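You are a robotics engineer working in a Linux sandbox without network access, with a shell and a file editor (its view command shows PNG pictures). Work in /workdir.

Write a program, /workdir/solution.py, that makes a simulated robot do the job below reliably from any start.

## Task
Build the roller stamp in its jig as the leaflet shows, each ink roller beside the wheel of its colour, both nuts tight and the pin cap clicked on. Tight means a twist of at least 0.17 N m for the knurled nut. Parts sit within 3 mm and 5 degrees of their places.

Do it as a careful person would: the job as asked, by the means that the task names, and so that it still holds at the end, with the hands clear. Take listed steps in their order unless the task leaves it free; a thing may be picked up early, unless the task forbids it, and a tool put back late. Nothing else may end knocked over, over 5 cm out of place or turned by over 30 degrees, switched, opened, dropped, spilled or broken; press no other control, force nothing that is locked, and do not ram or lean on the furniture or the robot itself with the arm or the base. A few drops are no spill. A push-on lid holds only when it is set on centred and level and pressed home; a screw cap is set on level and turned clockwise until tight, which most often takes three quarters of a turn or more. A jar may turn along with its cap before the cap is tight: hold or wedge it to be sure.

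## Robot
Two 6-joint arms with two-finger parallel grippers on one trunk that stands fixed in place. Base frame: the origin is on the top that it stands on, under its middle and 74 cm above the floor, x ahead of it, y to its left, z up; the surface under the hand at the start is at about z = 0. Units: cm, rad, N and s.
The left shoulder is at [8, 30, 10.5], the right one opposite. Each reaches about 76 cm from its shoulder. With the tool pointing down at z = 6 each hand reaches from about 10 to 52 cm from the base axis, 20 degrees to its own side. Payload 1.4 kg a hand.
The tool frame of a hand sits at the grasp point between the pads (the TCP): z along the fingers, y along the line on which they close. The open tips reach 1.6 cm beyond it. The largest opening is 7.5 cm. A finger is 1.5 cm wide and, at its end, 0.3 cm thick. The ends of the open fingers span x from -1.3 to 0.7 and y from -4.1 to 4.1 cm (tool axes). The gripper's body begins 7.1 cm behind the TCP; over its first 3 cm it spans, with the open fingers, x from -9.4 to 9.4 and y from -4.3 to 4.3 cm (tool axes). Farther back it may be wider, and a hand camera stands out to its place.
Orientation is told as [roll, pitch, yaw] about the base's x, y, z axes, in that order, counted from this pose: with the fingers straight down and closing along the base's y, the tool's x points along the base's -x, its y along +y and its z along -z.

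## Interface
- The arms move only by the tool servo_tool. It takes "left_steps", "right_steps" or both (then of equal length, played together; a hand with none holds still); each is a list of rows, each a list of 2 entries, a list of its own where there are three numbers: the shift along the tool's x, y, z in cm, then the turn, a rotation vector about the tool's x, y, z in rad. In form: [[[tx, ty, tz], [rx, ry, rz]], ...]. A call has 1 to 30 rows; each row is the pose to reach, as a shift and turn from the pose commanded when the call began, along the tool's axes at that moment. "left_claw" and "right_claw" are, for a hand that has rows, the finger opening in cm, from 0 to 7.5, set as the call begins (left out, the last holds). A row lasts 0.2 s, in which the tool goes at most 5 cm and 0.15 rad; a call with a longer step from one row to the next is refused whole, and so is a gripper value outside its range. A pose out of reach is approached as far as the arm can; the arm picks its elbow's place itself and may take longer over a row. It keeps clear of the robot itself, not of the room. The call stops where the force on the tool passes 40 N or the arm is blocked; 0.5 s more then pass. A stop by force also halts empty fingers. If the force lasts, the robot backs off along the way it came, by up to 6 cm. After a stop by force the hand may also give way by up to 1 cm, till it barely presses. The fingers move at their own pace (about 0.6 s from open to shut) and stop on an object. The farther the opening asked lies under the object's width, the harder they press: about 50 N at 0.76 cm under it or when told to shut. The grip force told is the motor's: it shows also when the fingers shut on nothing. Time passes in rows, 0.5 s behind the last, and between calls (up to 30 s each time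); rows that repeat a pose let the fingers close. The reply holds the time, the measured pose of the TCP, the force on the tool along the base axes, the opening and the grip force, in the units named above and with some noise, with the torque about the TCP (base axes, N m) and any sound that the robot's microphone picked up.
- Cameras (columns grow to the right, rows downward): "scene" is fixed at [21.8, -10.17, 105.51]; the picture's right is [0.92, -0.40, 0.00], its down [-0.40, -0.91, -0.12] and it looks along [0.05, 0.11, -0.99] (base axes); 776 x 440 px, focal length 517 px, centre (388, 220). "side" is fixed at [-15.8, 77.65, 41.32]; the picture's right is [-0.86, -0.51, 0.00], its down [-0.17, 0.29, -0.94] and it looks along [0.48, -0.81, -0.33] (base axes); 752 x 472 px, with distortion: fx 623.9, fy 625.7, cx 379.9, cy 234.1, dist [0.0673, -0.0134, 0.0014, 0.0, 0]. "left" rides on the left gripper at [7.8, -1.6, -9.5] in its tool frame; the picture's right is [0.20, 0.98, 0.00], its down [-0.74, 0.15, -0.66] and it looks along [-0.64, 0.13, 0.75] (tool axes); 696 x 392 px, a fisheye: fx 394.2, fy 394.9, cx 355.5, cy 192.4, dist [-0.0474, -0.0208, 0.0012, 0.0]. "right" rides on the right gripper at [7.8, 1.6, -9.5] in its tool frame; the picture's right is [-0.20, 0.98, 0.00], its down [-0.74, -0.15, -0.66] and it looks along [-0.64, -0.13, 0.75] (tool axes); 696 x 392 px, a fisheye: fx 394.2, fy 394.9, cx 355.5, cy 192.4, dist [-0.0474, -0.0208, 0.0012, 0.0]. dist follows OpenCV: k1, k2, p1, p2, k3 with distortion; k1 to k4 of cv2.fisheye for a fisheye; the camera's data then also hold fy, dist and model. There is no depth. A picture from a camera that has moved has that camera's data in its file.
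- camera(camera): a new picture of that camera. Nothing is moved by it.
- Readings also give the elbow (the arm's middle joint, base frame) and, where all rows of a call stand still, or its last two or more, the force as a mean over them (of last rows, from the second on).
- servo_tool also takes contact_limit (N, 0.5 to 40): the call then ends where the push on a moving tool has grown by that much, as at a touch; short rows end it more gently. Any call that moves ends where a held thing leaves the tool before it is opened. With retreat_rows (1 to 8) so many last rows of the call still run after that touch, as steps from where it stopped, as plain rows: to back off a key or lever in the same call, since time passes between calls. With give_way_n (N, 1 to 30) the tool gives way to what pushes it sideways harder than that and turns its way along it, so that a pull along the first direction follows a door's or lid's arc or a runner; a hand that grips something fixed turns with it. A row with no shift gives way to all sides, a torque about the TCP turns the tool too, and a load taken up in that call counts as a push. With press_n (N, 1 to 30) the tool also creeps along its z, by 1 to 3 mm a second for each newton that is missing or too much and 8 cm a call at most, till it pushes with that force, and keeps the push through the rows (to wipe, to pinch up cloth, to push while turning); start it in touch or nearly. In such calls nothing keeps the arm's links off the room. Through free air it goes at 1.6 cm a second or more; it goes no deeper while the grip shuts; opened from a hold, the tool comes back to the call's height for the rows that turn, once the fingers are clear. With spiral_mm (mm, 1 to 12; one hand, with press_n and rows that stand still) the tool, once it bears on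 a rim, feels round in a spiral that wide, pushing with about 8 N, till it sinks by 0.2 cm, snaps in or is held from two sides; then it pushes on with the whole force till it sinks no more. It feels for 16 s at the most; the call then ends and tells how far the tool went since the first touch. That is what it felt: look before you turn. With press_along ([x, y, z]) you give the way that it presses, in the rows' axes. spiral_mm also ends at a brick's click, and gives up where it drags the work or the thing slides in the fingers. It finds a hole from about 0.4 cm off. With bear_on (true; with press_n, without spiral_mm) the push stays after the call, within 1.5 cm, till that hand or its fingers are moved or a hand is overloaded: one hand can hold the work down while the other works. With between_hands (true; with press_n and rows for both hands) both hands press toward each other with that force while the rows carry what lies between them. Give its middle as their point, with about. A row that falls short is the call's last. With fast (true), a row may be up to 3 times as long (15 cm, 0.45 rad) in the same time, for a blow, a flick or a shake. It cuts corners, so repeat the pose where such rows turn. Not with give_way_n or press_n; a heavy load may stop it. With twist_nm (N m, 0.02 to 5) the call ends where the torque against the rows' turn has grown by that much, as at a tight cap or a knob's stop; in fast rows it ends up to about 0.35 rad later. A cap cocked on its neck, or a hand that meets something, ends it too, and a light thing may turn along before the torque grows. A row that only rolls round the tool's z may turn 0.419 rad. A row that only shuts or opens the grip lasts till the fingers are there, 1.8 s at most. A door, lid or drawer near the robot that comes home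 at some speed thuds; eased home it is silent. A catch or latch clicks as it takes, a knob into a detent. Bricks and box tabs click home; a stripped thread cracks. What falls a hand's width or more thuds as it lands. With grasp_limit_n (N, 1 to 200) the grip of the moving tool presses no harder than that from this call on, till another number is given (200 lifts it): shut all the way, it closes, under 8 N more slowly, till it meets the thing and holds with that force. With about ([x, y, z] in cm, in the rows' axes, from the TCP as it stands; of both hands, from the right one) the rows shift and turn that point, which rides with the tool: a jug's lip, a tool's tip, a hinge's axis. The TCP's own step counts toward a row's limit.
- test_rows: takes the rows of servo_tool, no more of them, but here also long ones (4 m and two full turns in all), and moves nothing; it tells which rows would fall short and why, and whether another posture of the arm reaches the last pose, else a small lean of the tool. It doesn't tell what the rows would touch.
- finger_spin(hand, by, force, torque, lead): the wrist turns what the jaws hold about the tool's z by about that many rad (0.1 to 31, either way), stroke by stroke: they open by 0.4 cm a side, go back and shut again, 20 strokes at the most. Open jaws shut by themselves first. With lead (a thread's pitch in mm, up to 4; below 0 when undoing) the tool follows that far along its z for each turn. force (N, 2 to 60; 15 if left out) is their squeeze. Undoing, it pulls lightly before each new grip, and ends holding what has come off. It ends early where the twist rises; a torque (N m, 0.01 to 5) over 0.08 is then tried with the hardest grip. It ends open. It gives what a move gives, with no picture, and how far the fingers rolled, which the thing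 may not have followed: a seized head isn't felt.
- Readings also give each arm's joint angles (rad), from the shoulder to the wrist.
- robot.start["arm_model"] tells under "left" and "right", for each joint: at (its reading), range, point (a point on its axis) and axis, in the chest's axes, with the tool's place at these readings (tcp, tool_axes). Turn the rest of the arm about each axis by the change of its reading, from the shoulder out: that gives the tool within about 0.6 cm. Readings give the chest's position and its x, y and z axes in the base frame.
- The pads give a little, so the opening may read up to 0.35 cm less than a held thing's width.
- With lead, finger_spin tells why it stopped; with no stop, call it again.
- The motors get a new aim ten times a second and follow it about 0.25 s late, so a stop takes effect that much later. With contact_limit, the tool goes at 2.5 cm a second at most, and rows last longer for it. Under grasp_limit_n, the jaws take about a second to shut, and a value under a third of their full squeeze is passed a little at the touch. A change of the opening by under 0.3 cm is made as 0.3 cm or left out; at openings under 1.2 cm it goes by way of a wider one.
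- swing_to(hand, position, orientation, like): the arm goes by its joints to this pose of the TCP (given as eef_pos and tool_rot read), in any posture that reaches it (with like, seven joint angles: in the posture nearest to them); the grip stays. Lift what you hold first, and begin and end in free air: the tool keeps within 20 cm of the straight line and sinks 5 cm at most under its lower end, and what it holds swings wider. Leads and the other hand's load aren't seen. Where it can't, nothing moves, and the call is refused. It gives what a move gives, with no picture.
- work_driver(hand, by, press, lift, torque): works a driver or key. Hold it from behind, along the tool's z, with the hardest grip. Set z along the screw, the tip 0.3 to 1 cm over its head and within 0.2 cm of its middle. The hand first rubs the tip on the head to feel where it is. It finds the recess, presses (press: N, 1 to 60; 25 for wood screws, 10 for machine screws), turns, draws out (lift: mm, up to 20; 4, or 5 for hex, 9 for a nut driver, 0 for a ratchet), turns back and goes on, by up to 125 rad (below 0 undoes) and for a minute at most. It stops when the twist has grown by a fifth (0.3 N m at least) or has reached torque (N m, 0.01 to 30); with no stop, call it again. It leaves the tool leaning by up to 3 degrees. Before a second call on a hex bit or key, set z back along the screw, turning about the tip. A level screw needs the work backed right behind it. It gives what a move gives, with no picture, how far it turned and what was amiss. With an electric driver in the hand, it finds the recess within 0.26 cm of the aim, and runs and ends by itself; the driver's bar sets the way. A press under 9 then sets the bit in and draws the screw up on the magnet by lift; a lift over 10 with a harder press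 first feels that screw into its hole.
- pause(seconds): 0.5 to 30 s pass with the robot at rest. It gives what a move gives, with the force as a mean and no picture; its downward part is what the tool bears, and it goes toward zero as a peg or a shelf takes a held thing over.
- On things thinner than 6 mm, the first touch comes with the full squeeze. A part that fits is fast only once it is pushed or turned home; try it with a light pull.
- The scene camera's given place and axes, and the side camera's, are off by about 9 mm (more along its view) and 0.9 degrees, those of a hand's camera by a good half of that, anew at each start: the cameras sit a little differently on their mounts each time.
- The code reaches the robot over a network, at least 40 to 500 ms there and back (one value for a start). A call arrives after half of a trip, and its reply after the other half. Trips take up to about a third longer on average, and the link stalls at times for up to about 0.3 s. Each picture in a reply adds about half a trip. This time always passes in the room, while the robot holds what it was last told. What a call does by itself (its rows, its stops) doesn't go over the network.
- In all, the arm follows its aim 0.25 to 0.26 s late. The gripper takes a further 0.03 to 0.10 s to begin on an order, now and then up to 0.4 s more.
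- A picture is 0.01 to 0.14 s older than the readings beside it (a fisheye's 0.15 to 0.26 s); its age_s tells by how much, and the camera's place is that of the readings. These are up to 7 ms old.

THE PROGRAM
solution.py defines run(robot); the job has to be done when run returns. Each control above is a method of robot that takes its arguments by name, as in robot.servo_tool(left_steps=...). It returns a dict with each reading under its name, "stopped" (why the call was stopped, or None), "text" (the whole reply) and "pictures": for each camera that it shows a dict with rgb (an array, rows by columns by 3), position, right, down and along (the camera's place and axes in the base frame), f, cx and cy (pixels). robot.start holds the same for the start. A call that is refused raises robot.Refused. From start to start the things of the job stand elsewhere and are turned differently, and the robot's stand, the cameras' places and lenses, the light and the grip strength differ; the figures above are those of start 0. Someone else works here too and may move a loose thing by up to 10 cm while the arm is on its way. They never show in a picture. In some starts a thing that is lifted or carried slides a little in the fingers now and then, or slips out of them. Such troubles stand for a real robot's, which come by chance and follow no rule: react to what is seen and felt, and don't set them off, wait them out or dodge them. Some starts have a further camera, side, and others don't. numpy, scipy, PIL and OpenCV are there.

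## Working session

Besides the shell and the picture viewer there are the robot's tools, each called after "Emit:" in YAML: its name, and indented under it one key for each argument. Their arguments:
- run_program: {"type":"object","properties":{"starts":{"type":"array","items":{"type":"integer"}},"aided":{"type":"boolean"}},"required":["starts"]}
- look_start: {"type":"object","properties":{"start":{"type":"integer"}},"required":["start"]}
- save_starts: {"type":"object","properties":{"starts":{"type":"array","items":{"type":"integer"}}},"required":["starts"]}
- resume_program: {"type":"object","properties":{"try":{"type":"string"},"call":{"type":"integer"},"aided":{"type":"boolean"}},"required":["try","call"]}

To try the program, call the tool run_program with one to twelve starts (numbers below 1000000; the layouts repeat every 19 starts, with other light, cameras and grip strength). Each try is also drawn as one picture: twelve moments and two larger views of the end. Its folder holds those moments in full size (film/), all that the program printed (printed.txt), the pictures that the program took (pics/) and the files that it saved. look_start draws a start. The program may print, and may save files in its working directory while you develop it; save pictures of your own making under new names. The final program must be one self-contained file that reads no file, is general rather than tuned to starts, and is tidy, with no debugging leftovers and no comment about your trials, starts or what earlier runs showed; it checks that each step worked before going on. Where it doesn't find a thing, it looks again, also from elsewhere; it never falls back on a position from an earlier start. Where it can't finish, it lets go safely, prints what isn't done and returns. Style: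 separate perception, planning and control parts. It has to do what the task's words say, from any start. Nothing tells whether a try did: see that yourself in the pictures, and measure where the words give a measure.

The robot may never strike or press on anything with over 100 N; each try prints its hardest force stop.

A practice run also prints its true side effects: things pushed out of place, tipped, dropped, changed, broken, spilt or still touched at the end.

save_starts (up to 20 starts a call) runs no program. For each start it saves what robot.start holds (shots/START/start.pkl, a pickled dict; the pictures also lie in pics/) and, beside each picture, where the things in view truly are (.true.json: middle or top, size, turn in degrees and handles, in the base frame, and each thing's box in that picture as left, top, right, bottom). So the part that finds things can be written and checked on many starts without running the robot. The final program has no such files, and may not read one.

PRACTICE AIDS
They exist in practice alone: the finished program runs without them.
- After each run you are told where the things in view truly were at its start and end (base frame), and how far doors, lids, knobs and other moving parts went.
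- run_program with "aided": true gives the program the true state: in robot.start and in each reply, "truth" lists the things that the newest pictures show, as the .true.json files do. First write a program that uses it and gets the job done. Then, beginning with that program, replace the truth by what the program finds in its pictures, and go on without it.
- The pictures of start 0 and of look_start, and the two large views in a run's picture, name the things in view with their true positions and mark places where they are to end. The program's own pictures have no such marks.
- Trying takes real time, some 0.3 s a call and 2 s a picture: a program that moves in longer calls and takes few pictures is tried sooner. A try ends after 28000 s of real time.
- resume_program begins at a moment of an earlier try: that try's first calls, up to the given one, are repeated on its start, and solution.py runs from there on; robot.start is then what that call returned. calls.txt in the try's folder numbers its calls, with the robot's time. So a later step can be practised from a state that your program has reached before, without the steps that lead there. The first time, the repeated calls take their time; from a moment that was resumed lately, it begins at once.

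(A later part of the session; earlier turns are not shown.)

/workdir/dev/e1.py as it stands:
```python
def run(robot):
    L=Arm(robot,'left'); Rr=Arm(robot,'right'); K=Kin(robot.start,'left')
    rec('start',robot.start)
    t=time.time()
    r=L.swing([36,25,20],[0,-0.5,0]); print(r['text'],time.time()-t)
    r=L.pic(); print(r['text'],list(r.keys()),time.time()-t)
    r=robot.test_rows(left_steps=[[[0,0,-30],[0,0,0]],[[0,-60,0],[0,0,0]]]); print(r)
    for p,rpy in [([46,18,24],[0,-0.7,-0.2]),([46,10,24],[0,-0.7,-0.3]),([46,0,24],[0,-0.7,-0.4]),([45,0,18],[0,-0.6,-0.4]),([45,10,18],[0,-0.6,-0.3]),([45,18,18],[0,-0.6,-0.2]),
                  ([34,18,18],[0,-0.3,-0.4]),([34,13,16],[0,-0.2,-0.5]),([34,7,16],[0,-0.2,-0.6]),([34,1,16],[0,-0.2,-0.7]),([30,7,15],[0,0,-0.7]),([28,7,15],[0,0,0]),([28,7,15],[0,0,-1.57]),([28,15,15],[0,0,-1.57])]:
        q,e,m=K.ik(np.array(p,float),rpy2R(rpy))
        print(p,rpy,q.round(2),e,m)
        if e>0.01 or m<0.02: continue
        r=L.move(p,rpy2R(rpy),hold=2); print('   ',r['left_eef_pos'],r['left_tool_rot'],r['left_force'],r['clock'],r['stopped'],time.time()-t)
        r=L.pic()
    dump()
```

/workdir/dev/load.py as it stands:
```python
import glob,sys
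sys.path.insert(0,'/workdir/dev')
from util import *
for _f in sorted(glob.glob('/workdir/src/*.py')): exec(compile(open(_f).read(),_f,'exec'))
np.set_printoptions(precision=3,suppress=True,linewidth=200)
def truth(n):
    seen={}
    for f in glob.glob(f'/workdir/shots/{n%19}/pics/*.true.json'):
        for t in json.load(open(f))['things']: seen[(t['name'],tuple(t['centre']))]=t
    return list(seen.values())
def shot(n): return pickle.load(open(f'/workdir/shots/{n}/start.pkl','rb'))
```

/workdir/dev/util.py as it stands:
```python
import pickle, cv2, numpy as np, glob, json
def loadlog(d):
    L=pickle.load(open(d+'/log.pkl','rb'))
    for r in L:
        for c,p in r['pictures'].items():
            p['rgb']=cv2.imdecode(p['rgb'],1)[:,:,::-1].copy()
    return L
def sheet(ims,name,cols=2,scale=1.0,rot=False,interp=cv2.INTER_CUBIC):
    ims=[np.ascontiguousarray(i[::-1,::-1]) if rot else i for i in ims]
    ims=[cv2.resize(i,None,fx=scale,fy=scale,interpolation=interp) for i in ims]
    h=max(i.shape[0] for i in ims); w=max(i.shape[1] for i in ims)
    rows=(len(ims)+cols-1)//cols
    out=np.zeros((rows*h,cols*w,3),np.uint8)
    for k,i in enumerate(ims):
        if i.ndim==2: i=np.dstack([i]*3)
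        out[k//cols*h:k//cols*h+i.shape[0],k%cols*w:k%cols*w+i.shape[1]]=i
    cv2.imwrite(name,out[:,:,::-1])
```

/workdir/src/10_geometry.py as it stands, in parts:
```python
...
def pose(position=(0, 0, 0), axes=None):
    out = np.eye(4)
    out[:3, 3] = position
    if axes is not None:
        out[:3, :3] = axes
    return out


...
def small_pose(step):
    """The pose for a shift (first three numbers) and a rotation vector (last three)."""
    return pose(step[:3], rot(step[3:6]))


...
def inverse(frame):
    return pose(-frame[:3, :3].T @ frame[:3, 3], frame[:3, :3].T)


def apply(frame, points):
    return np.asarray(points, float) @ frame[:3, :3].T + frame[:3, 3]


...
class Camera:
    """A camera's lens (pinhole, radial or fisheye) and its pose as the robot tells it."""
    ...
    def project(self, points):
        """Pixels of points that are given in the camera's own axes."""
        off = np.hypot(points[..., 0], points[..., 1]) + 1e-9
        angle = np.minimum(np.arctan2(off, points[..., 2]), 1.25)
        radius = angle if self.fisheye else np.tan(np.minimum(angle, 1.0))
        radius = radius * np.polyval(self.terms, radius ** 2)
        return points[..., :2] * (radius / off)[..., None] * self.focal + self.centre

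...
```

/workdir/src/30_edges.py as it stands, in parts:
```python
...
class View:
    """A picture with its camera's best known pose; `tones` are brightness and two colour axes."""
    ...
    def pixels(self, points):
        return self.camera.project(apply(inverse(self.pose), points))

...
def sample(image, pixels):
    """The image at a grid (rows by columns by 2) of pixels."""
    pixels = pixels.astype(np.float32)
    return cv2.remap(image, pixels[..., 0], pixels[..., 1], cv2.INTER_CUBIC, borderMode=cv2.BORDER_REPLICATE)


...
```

```bash
cd /workdir && cat dev/geo_jig.py dev/base.py dev/e3.py dev/gauge.py; cat solution.py | tail -30; ls runs/006_start15 runs/006_start15/pics | head -60
```

```text
exec(open('/workdir/dev/load.py').read()); exec(open('/workdir/dev/viz.py').read())
names='bx by bz sx sy sr sz k0 k1 ky0 ky1 e0 e1 ex kz pz pw ph'.split()
g0=np.array([3.95,10.4,1.2,3.0,9.5,0.35,1.26,1.65,2.8,3.8,6.2,7.9,9.1,1.2,1.5,1.6,1.6,6.2])
def jig(g):
    bx,by,bz,sx,sy,sr,sz,k0,k1,ky0,ky1,e0,e1,ex,kz,pz,pw,ph=g
    S=[box((-bx,bx),(-by,by),(0,bz),'wood'),drum(pw,(bz,pz),'steel',(-ph,ph))]
    for a,b in product((-1,1),(-1,1)):
        S+=[drum(sr,(bz,sz),'steel',(b*sy,),a*sx,sides=16),box((a*k0,a*k1),(b*ky0,b*ky1),(bz,kz),'stop')]
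    for b in (-1,1): S+=[box((-ex,ex),(b*e0,b*e1),(bz,kz),'stop')]
    return S+[drum(r+0.1,(pz,12.4),'any',(y,),traced=False,sides=12) for r,y in ((.4,6.2),(.3,2.6),(.4,-6.2))]
V=[]
for run,gx in (('runs/005_start4',([-0.006,0.015,0.003],[-0.09,0,-0.02],0.997)),('runs/005_start15',([-0.004,0.01,0.007],[-0.245,0.04,0],1.0))):
    L=loadlog(run); S=pickle.load(open(run+'/sfm.pkl','rb'))
    Rg=rot(gx[0]); c=np.array([30,15,1]); pos=(S['posw']-c)@Rg.T*gx[2]+c+gx[1]; Rs=Rg@S['Rw']; vs=[]
    for k,i in enumerate(S['idx']):
        v=View(L[i]['pictures']['left']); v.pose=flat_pose(-34,-3)@pose(pos[k],Rs[k]); vs.append(v)
    m=cv2.dilate((cv2.GaussianBlur(np.percentile([v.rgb.mean(-1) for v in vs],60,axis=0),(0,0),1)<85).astype(np.uint8),np.ones((9,9)))
    for v in vs: v.mask=m
    V.append(vs)
def P(v,s):
    T=small_pose(s)@v.pose; T[:3,3]*=1+s[6]; return inverse(T)
x=np.r_[g0,np.zeros(14)]; n=len(g0)
for reach in (8,5,3,2,2):
    rows=[];res=[];W=[];own=[]
    S0=jig(x[:n]); Sd=[jig(x[:n]+0.01*e) for e in np.eye(n)]
    for r,vs in enumerate(V):
        s=x[n+7*r:n+7*r+7]
        for v in vs:
            T=P(v,s); e=visible_edges(v.camera,moved(S0,T),3.0); f,seen=find_edges(v,e,reach)
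            u=np.round(e.pixels).astype(int); seen&=v.mask[u[:,1],u[:,0]]==0
            pts=apply(inverse(T),e.points); J=np.zeros((len(pts),len(x)))
            ms=lambda T,p:np.sum((v.camera.project(apply(T,p))-e.pixels)*e.normals,1)
            J[:,n+7*r:n+7*r+7]=jacobian(lambda a:ms(P(v,a),pts),s)
            for o in set(e.owner):
                k=e.owner==o; c0=S0[o].corners; E=S0[o].edges; a=c0[E[:,0]]; b=c0[E[:,1]]
                t=np.clip(np.einsum('nej,ej->ne',pts[k][:,None]-a,b-a)/((b-a)**2).sum(1),0,1); d=np.linalg.norm(a+t[...,None]*(b-a)-pts[k][:,None],axis=2); j=d.argmin(1); t=t[np.arange(len(j)),j][:,None]
                for gi in range(n):
                    dc=Sd[gi][o].corners-c0
                    if not dc.any(): continue
                    p2=pts.copy(); p2[k]+=dc[E[j,0]]*(1-t)+dc[E[j,1]]*t; J[k,gi]=ms(T,p2)[k]/0.01
            rows.append(J[seen]);res.append(f[seen]);own.append(e.owner[seen])
    J=np.vstack(rows); f=np.concatenate(res); own=np.concatenate(own); d=np.zeros(len(x))
    pr=np.r_[np.full(n,1.),np.tile([1,1,1,10,10,10,10],2)]; pr[n-1]=1e4
    for sc in np.geomspace(reach,max(.35,reach/5),8):
        w=1/(1+((f-J@d)/sc)**2)**2; d=np.linalg.solve(J.T@(J*w[:,None])+np.diag(pr**2),J.T@(w*f)-pr**2*(x-np.r_[g0,np.zeros(14)]))
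    x=x+d; r=f-J@d; print(reach,len(f),np.median(np.abs(r)),np.mean(np.abs(r)<0.9))
print(dict(zip(names,x[:n].round(3).tolist()))); print(x[n:].reshape(2,7))
for o in sorted(set(own)): print(o,S0[o].material,(own==o).sum(),np.median(r[own==o]).round(2),np.median(np.abs(r[own==o])).round(2))
poses=[[inverse(P(v,x[n+7*r:n+7*r+7])) for v in vs] for r,vs in enumerate(V)]
pickle.dump(poses,open('/workdir/dev/sfm_poses.pkl','wb'))
sheet([overlay(V[r][k],moved(jig(x[:n]),inverse(poses[r][k])),3,crop=(V[r][k].camera.project(apply(inverse(poses[r][k]),[0,0,3])),130)) for r,k in ((0,2),(0,4),(1,2),(1,6))],'/tmp/a.png',2)
import pickle, time
import numpy as np, cv2
from scipy.spatial.transform import Rotation as Rot
R0=np.diag([-1.,1.,-1.])
def rpy2R(r): return Rot.from_euler('xyz',r).as_matrix()@R0
def R2rpy(R): return Rot.from_matrix(R@R0).as_euler('xyz')
LOG=[]
def rec(tag,r,**k):
    d={a:b for a,b in r.items() if a!='pictures'}
    d['pictures']={c:{a:(cv2.imencode('.png',b[:,:,::-1])[1] if a=='rgb' else b) for a,b in p.items()} for c,p in (r.get('pictures') or {}).items()}
    d['tag']=tag; d.update(k); LOG.append(d); return r
def dump(): pickle.dump(LOG,open('log.pkl','wb'))
class Arm:
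    def __init__(s,robot,side):
        s.r=robot; s.side=side; s.last=robot.start
        s.p=np.array(robot.start[side+'_eef_pos']); s.R=rpy2R(robot.start[side+'_tool_rot'])
    def swing(s,p,rpy):
        s.last=rec('swing',s.r.swing_to(hand=s.side,position=[float(x) for x in p],orientation=[float(x) for x in rpy]),cmd=(np.array(p),rpy2R(rpy)),side=s.side)
        s.p=np.array(p,float); s.R=rpy2R(rpy); return s.last
    def move(s,p,R=None,step=3.0,rstep=0.12,hold=0,claw=None,**kw):
        R=s.R if R is None else R
        d=s.R.T@(np.array(p,float)-s.p); w=Rot.from_matrix(s.R.T@R).as_rotvec()
        n=int(max(1,np.ceil(np.linalg.norm(d)/step),np.ceil(np.linalg.norm(w)/rstep)))
        rows=[[(d*i/n).tolist(),(w*i/n).tolist()] for i in range(1,n+1)]; rows+=[rows[-1]]*hold
        a={s.side+'_steps':rows}
        if claw is not None: a[s.side+'_claw']=claw
        s.p=np.array(p,float); s.R=R
        s.last=rec('move',s.r.servo_tool(**a,**kw),cmd=(s.p.copy(),R.copy()),side=s.side); return s.last
    def pic(s,cam=None): return rec('pic',s.r.camera(camera=cam or s.side),cmd=(s.p.copy(),s.R.copy()),side=s.side)
def run(robot):
    L=Arm(robot,'left'); K=Kin(robot.start,'left'); Rr=Arm(robot,'right'); KR=Kin(robot.start,'right')
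    rec('start',robot.start)
    L.swing([34,26,16],[0,-0.2,-0.3]); Rr.swing([34,-26,17],[0,-0.3,0.3])
    def go(A,KK,p,rpy,claw=None,cam=None):
        q,e,m=KK.ik(np.array(p,float),rpy2R(rpy)); print(p,rpy,q.round(2),round(e,3),round(m,2))
        if e>0.01 or m<0.0: return
        r=goq(A,KK,q,claw=claw,hold=4); print(r['stopped'],r[A.side+'_width']); A.pic(cam)
    for w in (7.5,6,4.5,3,1.5,0): go(L,K,[18,14,12],[0,0,-1.2],w)
    for w in (7.5,6,4.5,3,1.5,0): go(Rr,KR,[20,-18,14],[0,0,1.2],w)
    go(L,K,[24,14,14],[0,0,0],7.5)
    go(Rr,KR,[24,-3,17],[0,-0.7,1.57],7.5)
    go(Rr,KR,[24,0,11],[0,-0.8,1.57],7.5)
    go(L,K,[24,14,14],[0,0,-1.57],7.5,'right')
    go(L,K,[24,14,14],[0,0,-1.57],0,'right')
    go(L,K,[24,14,14],[0,0,-0.8],7.5,'right')
    go(L,K,[24,14,14],[0,0,0.8],7.5,'right')
    go(Rr,KR,[22,-18,16],[0,-0.2,0.8],7.5)
    go(L,K,[23,14.5,8],[0,0,-0.8],7.5)
    go(L,K,[23,14.5,3],[0,0,-0.8],7.5)
    go(L,K,[23,14.5,12],[0,0,-0.8],7.5)
    for p in ([20.2,-12.3],[30,-13.1],[21,-17.5],[43,-9]):
        go(Rr,KR,p+[12],[0,-0.15,0.6],7.5); go(Rr,KR,p+[3.5],[0,-0.15,0.6],7.5); go(Rr,KR,p+[12],[0,-0.15,0.6],7.5)
    dump()
from sfm import *
np.set_printoptions(precision=3,suppress=True,linewidth=200)
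def truth(n):
    seen={}
    for f in glob.glob(f'/workdir/shots/{n%19}/pics/*.true.json'):
        for t in json.load(open(f))['things']: seen[(t['name'],tuple(t['centre']))]=t
    return list(seen.values())
def samp(im,uv):
    sh=uv.shape[:-1]; uv=uv.reshape(-1,sh[-1],2).astype(np.float32)
    return cv2.remap(im,uv[...,0],uv[...,1],cv2.INTER_LINEAR,borderMode=cv2.BORDER_CONSTANT).reshape(sh+(-1,))
def rect(im,p,R,c,hx,hy,res):
    xs=np.arange(hx,-hx,-res); ys=np.arange(hy,-hy,-res)
    X=np.stack(np.broadcast_arrays(xs[:,None]+c[0],ys[None]+c[1],c[2]),-1)
    return samp(im,proj((X-p)@R))
def circfit(im,p,R,c,r,w=0.8):
    c=np.array(c,float); a=np.linspace(0,2*np.pi,60,endpoint=False); n=np.c_[np.cos(a),np.sin(a),0*a]
    for w in (w,w/2,0.12):
        s=np.linspace(-w,w,41); X=c+n[:,None]*(r+s)[None,:,None]; uv=proj((X-p)@R)
        if uv[...,0].min()<0 or uv[...,0].max()>695 or uv[...,1].min()<0 or uv[...,1].max()>391: return None
        v=samp(im.astype(np.float32),uv); ch=v/(v.sum(-1,keepdims=True)+30); ref=np.median(ch[:,0],axis=0)
        d=np.linalg.norm(ch-ref,axis=-1); t=0.5*np.median(d[:,-1]) if w>0.2 else 0.5*np.median(d.max(1))
        k=np.argmax(d>t,axis=1); ok=k>0; i=np.arange(60); f=(t-d[i,k-1])/(d[i,k]-d[i,k-1]+1e-9); off=s[k-1]+f*(s[1]-s[0])
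        if ok.sum()<40: return None
        A=np.c_[n[:,:2],np.ones(60)]; ww=ok*1.
        for _ in range(10):
            x=np.linalg.lstsq(A*ww[:,None],off*ww,rcond=None)[0]; e=off-A@x; ww=ok/np.sqrt(1+(e/0.03)**2)
        c[:2]+=x[:2]; r+=x[2]
    return (c,r) if np.mean(np.abs(e)<0.06)>0.7 else None
def anchor(run,start,side='left'):
    L=loadlog(run); S=pickle.load(open(run+'/sfm.pkl','rb')); A=[];B=[]
    for t in truth(start):
        if 'wheel' not in t['name']: continue
        c=np.array(t['centre'][:2]+[1.2]); ps=[];ds=[];rr=[]
        for k,i in enumerate(S['idx']):
            f=circfit(L[i]['pictures'][side]['rgb'],S['pos'][k],S['Rs'][k],c,2.2)
            if f: ps.append(S['pos'][k]); d=f[0]-ps[-1]; ds.append(d/np.linalg.norm(d)); rr.append(f[1])
        if len(ps)<5: continue
        ps=np.array(ps);ds=np.array(ds)
        for _ in range(3):
            X=tri(ps,ds); e=np.linalg.norm(np.cross(X-ps,ds),axis=1); ok=e<max(0.05,2.5*np.median(e)); ps=ps[ok];ds=ds[ok]
        print(t['name'],len(ps),c,X,np.median(e),np.median(rr)); A.append(X);B.append(c)
    A=np.array(A);B=np.array(B); a=A-A.mean(0); b=B-B.mean(0)
    R=Rot.align_vectors(b,a)[0]; s=np.sqrt((b**2).sum()/(a**2).sum()); print('scale',s,'rot',np.degrees(R.as_rotvec()),'res',(s*R.apply(a)-b).ravel())
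    T=lambda X:s*R.apply(X-A.mean(0))+B.mean(0)
    S['posw']=T(S['pos']); S['Rw']=R.as_matrix()@S['Rs']; S['Xw']=T(S['X']); pickle.dump(S,open(run+'/sfm.pkl','wb'))
if __name__=='__main__':
    anchor('runs/005_start15',15); anchor('runs/005_start4',4)
    if len(rows)>30:
        goq(A,K,(q+q0)/2,hold=0); return goq(A,K,q,hold=hold,claw=claw)
    a={A.side+'_steps':rows}
    if claw is not None: a[A.side+'_claw']=claw
    A.p,A.R,A.q=p,R,q
    A.last=rec('move',A.r.servo_tool(**a),cmd=(p,R),qc=q,side=A.side); return A.last
def run(robot):
    L=Arm(robot,'left'); K=Kin(robot.start,'left'); Rr=Arm(robot,'right'); KR=Kin(robot.start,'right')
    rec('start',robot.start)
    L.swing([34,26,16],[0,-0.2,-0.3]); Rr.swing([34,-26,17],[0,-0.3,0.3])
    def go(A,KK,p,rpy,claw=None,cam=None):
        q,e,m=KK.ik(np.array(p,float),rpy2R(rpy)); print(p,rpy,q.round(2),round(e,3),round(m,2))
        if e>0.01 or m<0.0: return
        r=goq(A,KK,q,claw=claw,hold=4); print(r['stopped'],r[A.side+'_width']); A.pic(cam)
    for w in (7.5,6,4.5,3,1.5,0): go(L,K,[18,14,12],[0,0,-1.2],w)
    for w in (7.5,6,4.5,3,1.5,0): go(Rr,KR,[20,-18,14],[0,0,1.2],w)
    go(L,K,[24,14,14],[0,0,0],7.5)
    go(Rr,KR,[24,-3,17],[0,-0.7,1.57],7.5)
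    go(Rr,KR,[24,0,11],[0,-0.8,1.57],7.5)
    go(L,K,[24,14,14],[0,0,-1.57],7.5,'right')
    go(L,K,[24,14,14],[0,0,-1.57],0,'right')
    go(L,K,[24,14,14],[0,0,-0.8],7.5,'right')
    go(L,K,[24,14,14],[0,0,0.8],7.5,'right')
    go(Rr,KR,[22,-18,16],[0,-0.2,0.8],7.5)
    go(L,K,[23,14.5,8],[0,0,-0.8],7.5)
    go(L,K,[23,14.5,3],[0,0,-0.8],7.5)
    go(L,K,[23,14.5,12],[0,0,-0.8],7.5)
    for p in ([20.2,-12.3],[30,-13.1],[21,-17.5],[43,-9]):
        go(Rr,KR,p+[12],[0,-0.15,0.6],7.5); go(Rr,KR,p+[3.5],[0,-0.15,0.6],7.5); go(Rr,KR,p+[12],[0,-0.15,0.6],7.5)
    dump()
runs/006_start15:
calls.txt
film
film.png
log.pkl
pics
printed.txt
solution.py

runs/006_start15/pics:
000_left.json
000_left.png
000_right.json
000_right.png
000_scene.json
000_scene.png
000_side.json
000_side.png
005_left.json
005_left.png
007_left.json
007_left.png
009_left.json
009_left.png
012_left.json
012_left.png
014_left.json
014_left.png
017_left.json
017_left.png
019_right.json
019_right.png
022_right.json
022_right.png
024_right.json
024_right.png
026_right.json
026_right.png
029_right.json
029_right.png
031_right.json
031_right.png
034_left.json
034_left.png
036_right.json
036_right.png
039_right.json
039_right.png
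042_right.json
042_right.png
044_right.json
044_right.png
047_right.json
047_right.png
050_right.json
050_right.png
053_right.json
053_right.png
056_left.json
056_left.png
```

View /workdir/start0/pics/000_scene.png

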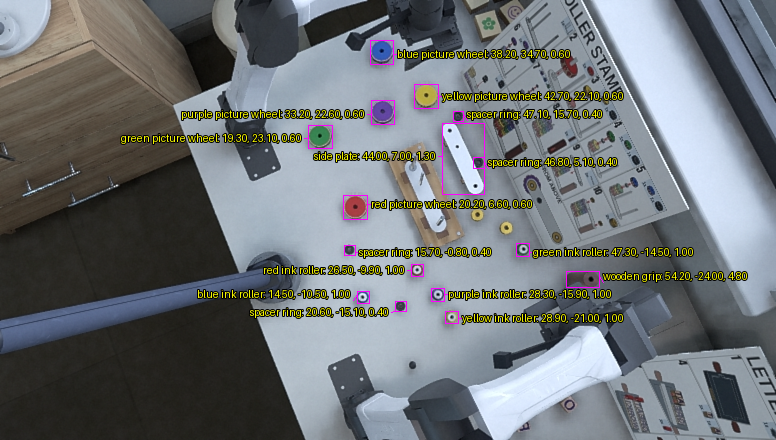

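View /workdir/start0/pics/000_side.png

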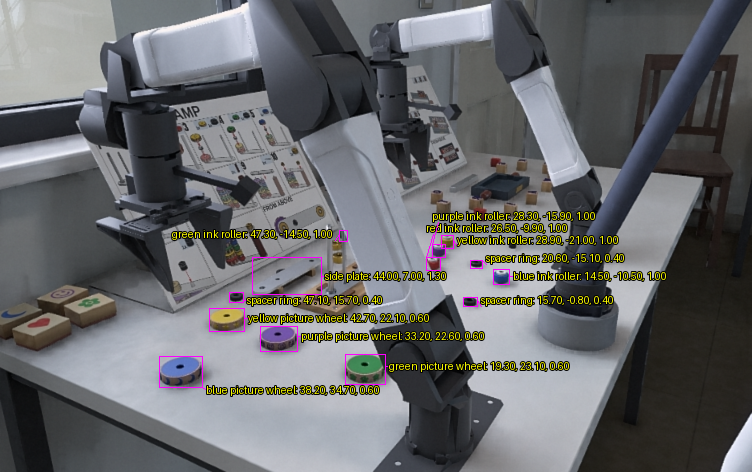

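```bash
cd /workdir && cat > /tmp/t.py <<'E'
exec(open('/workdir/dev/load.py').read())
L=loadlog('runs/006_start15'); P=[(r,c,p) for r in L[1:] for c,p in r['pictures'].items()]
print(len(P))
sheet([P[k][2]['rgb'] for k in (0,2,4,5,13,14,15,16)],'/tmp/a.png',2)
sheet([P[k][2]['rgb'] for k in (17,18,20,22,23,26,29,32)],'/tmp/b.png',2)
E
python3 /tmp/t.py
```

```text
35
```

View /tmp/a.png

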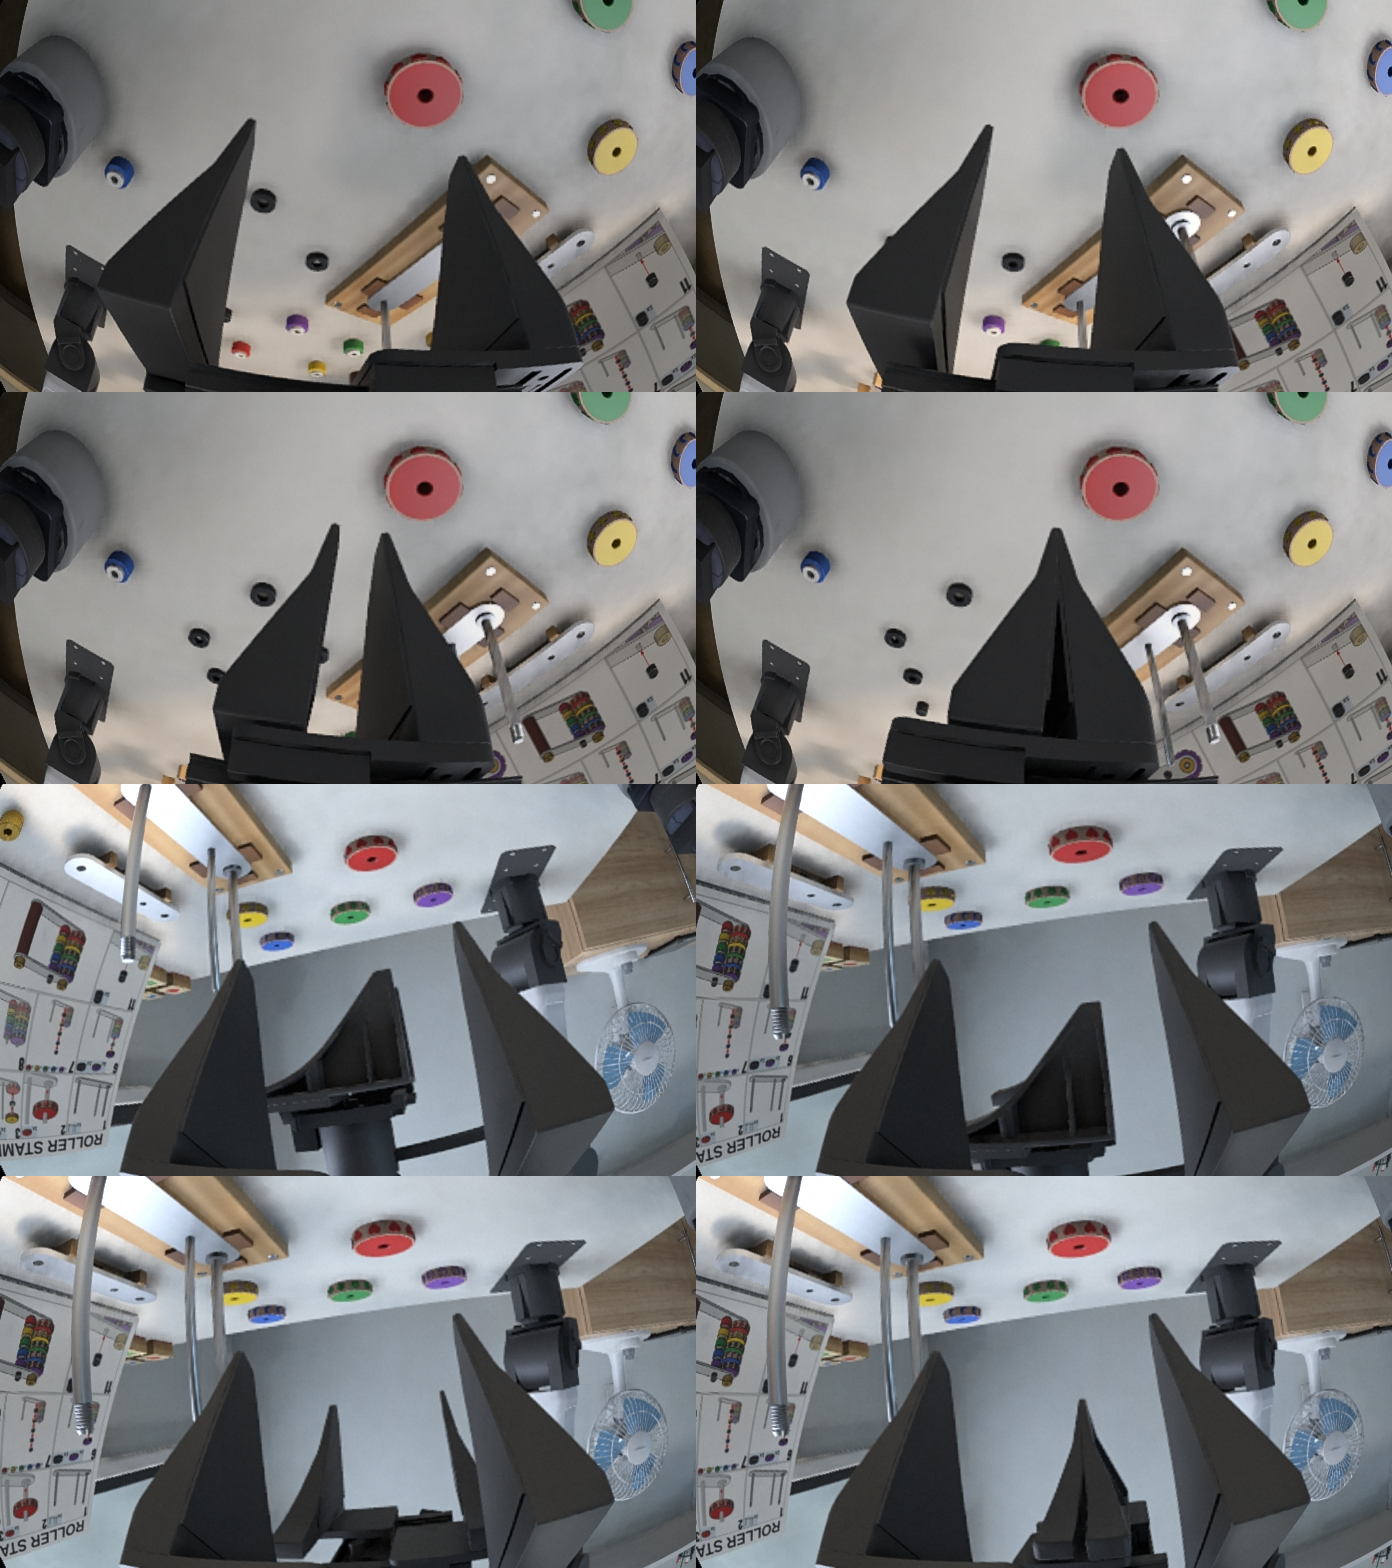

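View /tmp/b.png

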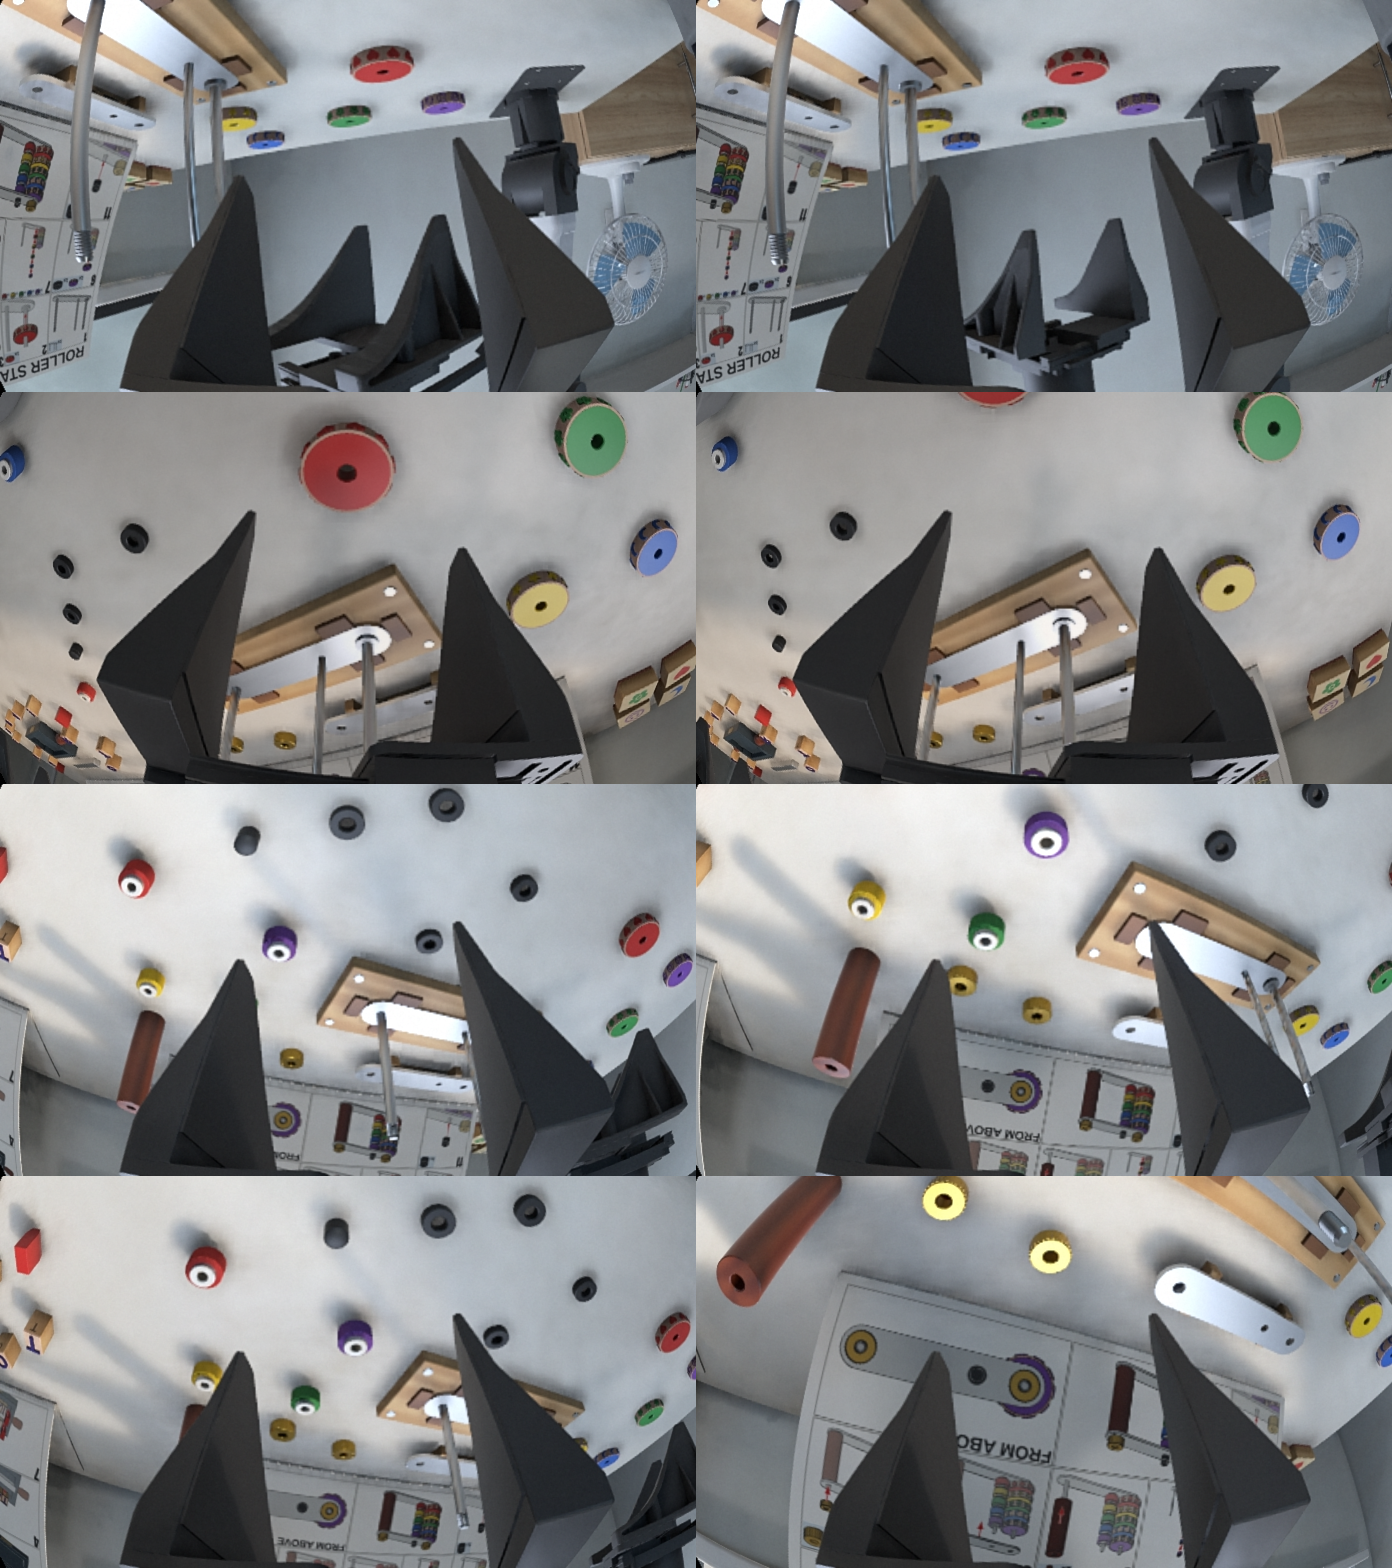

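```bash
cd /workdir && cat > /tmp/t.py <<'E'
exec(open('/workdir/dev/load.py').read())
L=loadlog('runs/006_start15'); P=[(r,c,p) for r in L[1:] for c,p in r['pictures'].items()]
def g(k,x0,x1,y0,y1):
    im=(255*(P[k][2]['rgb']/255.)**0.55).astype(np.uint8)
    im=cv2.resize(im[y0:y1,x0:x1],None,fx=2.5,fy=2.5,interpolation=cv2.INTER_CUBIC)
    for x in range(x0+(-x0)%50,x1,50): cv2.putText(im,str(x),(int((x-x0)*2.5),12),0,0.4,(255,0,0)); cv2.line(im,(int((x-x0)*2.5),0),(int((x-x0)*2.5),im.shape[0]),(255,120,120),1)
    for y in range(y0+(-y0)%50,y1,50): cv2.putText(im,str(y),(0,int((y-y0)*2.5)),0,0.4,(255,0,0)); cv2.line(im,(0,int((y-y0)*2.5)),(im.shape[1],int((y-y0)*2.5)),(255,120,120),1)
    return im
sheet([g(0,80,600,100,392),g(4,80,600,100,392)],'/tmp/a.png',1)
print([ (P[k][0]['tag'],) for k in range(2)], [r.get('left_width') for r in L[:20]], [r.get('right_width') for r in L[18:36]])
E
python3 /tmp/t.py
```

```text
[('pic',), ('pic',)] [7.5, 7.5, 7.5, 7.5, None, 6.01, None, 4.49, None, 3.0, None, 1.49, None, 0.0, None, 0.0, None, 0.0, None, 0.0] [None, 4.49, None, 3.0, None, 1.49, None, 0.0, None, 0.0, None, 7.5, None, 7.5, None, 7.5, None, 7.5]
```

View /tmp/a.png

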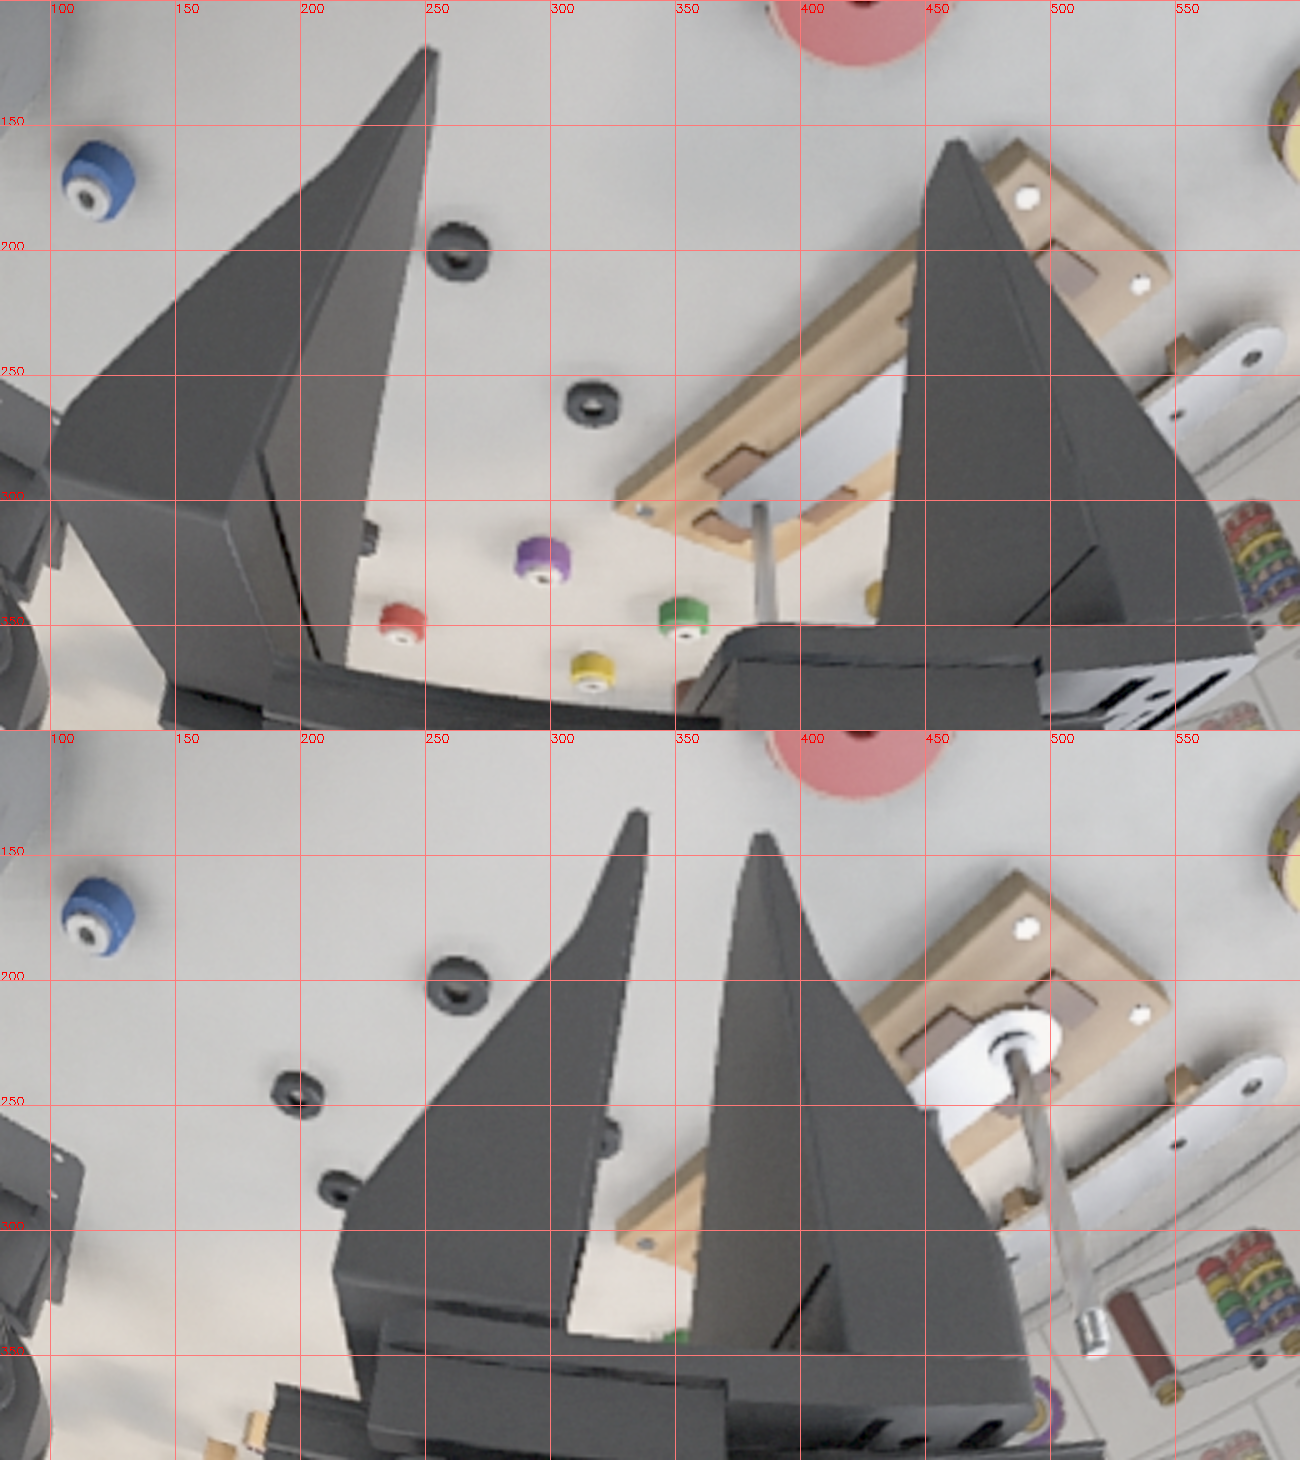

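```bash
cd /workdir && cat > /tmp/t.py <<'E'
exec(open('/workdir/dev/load.py').read())
from scipy.optimize import least_squares
L=loadlog('runs/006_start15'); P=[(r,c,p) for r in L[1:] for c,p in r['pictures'].items()]
cam=Camera(P[0][2]); M=pose([7.8,-1.6,-9.5],rot([-0.5993,-0.4881,1.3057]))
obs={'tipo':[(249.2,118.4),(332.8,132),(465.6,156),(388.8,141.2)],'k1':[(212.8,164.8),(311.2,180),(492,205),(410.4,192)],'k2':[(107.2,262.4),(220,289.6),(562.8,300),(482,304.8)],'bo':[(97.2,287.2),(213.2,316),(578,345),(492,356)],'pad':[(184,280),None,(518.8,318),(411.6,314)],'tipi':[(255.2,120),(339.2,133.6),(458.4,156.8),(381.6,141.2)]}
cfg=[(-1,7.5),(-1,1.49),(1,7.5),(1,1.49)]
def res(x):
    T=inverse(M@small_pose(x[:6])); r=[x[:3]/0.3,x[3:6]/0.01]
    for k,(n,o) in enumerate(obs.items()):
        p=x[6+3*k:9+3*k]
        for (s,w),uv in zip(cfg,o):
            if uv: r.append(cam.project(apply(T,[p[0],s*(p[1]+w/2),p[2]]))-uv)
    return np.concatenate(r)
s=least_squares(res,np.zeros(24)); print(s.x[:6]); print(dict(zip(obs,s.x[6:].reshape(-1,3).round(2).tolist()))); print(s.fun)
# other gripper seen from the right camera: back-project to its x-z plane
ims=[]
for k in (13,14,16,15):
    r,c,p=P[k]; i=[id(a) for a in L].index(id(r)); prev=[a for a in L[:i] if 'left_eef_pos' in a][-1]
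    T=pose(prev['left_eef_pos'],Rotation.from_euler('xyz',prev['left_tool_rot']).as_matrix()@TOOL_DOWN); v=View(p); print(k,prev['left_width'],apply(inverse(T),v.pose[:3,3]))
    a,z=np.meshgrid(np.arange(-11,11,0.03),np.arange(-13,4,0.03))
    cy=apply(inverse(T),v.pose[:3,3])
    X=np.stack([a,0*a+np.sign(cy[1])*prev['left_width']/2,z],-1) if abs(cy[1])>abs(cy[0]) else np.stack([0*a+0.7,a,z],-1)
    im=(255*(np.clip(sample(v.rgb,v.pixels(apply(T,X))),0,255)/255)**0.55).astype(np.uint8)
    for t in range(-10,11,2): u=int((t+11)/0.03); cv2.line(im,(u,0),(u,999),(255,120,120),1); cv2.putText(im,str(t),(u,12),0,0.4,(255,0,0))
    for t in range(-12,4,2): u=int((t+13)/0.03); cv2.line(im,(0,u),(999,u),(255,120,120),1); cv2.putText(im,str(t),(0,u),0,0.4,(255,0,0))
    ims.append(im)
sheet(ims,'/tmp/a.png',2)
E
python3 /tmp/t.py
```

```text
[-0.113 -0.017 -0.015 -0.001  0.003  0.002]
{'tipo': [0.57, 0.22, 1.98], 'k1': [0.36, 0.77, -0.44], 'k2': [-0.05, 2.63, -4.26], 'bo': [0.15, 2.56, -5.5], 'pad': [0.45, 0.37, -4.8], 'tipi': [0.47, -0.0, 2.05]}
[-0.377 -0.058 -0.051 -0.076  0.286  0.237 -1.53   0.353  0.271 -0.367 -0.009 -0.175 -1.188 -0.232  0.5   -1.317 -0.697 -1.803  1.112  1.794 -2.112  1.355  5.837 -4.356 -0.056 -8.242  2.368 10.866
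  0.856  5.233 -0.411  5.511 -1.397  5.559  0.075 -3.205  0.424 -9.43  -1.076  1.518  0.146 -0.838 -0.782 -1.025 -0.97   0.876 -0.08   0.241  0.428 -1.191 -1.01  -0.28 ]
13 7.46 [  1.002 -29.804  -4.588]
14 7.46 [  0.201 -26.307   1.387]
16 0.0 [-26.26   -2.003   1.619]
15 7.46 [-26.246  -2.146   1.616]
```

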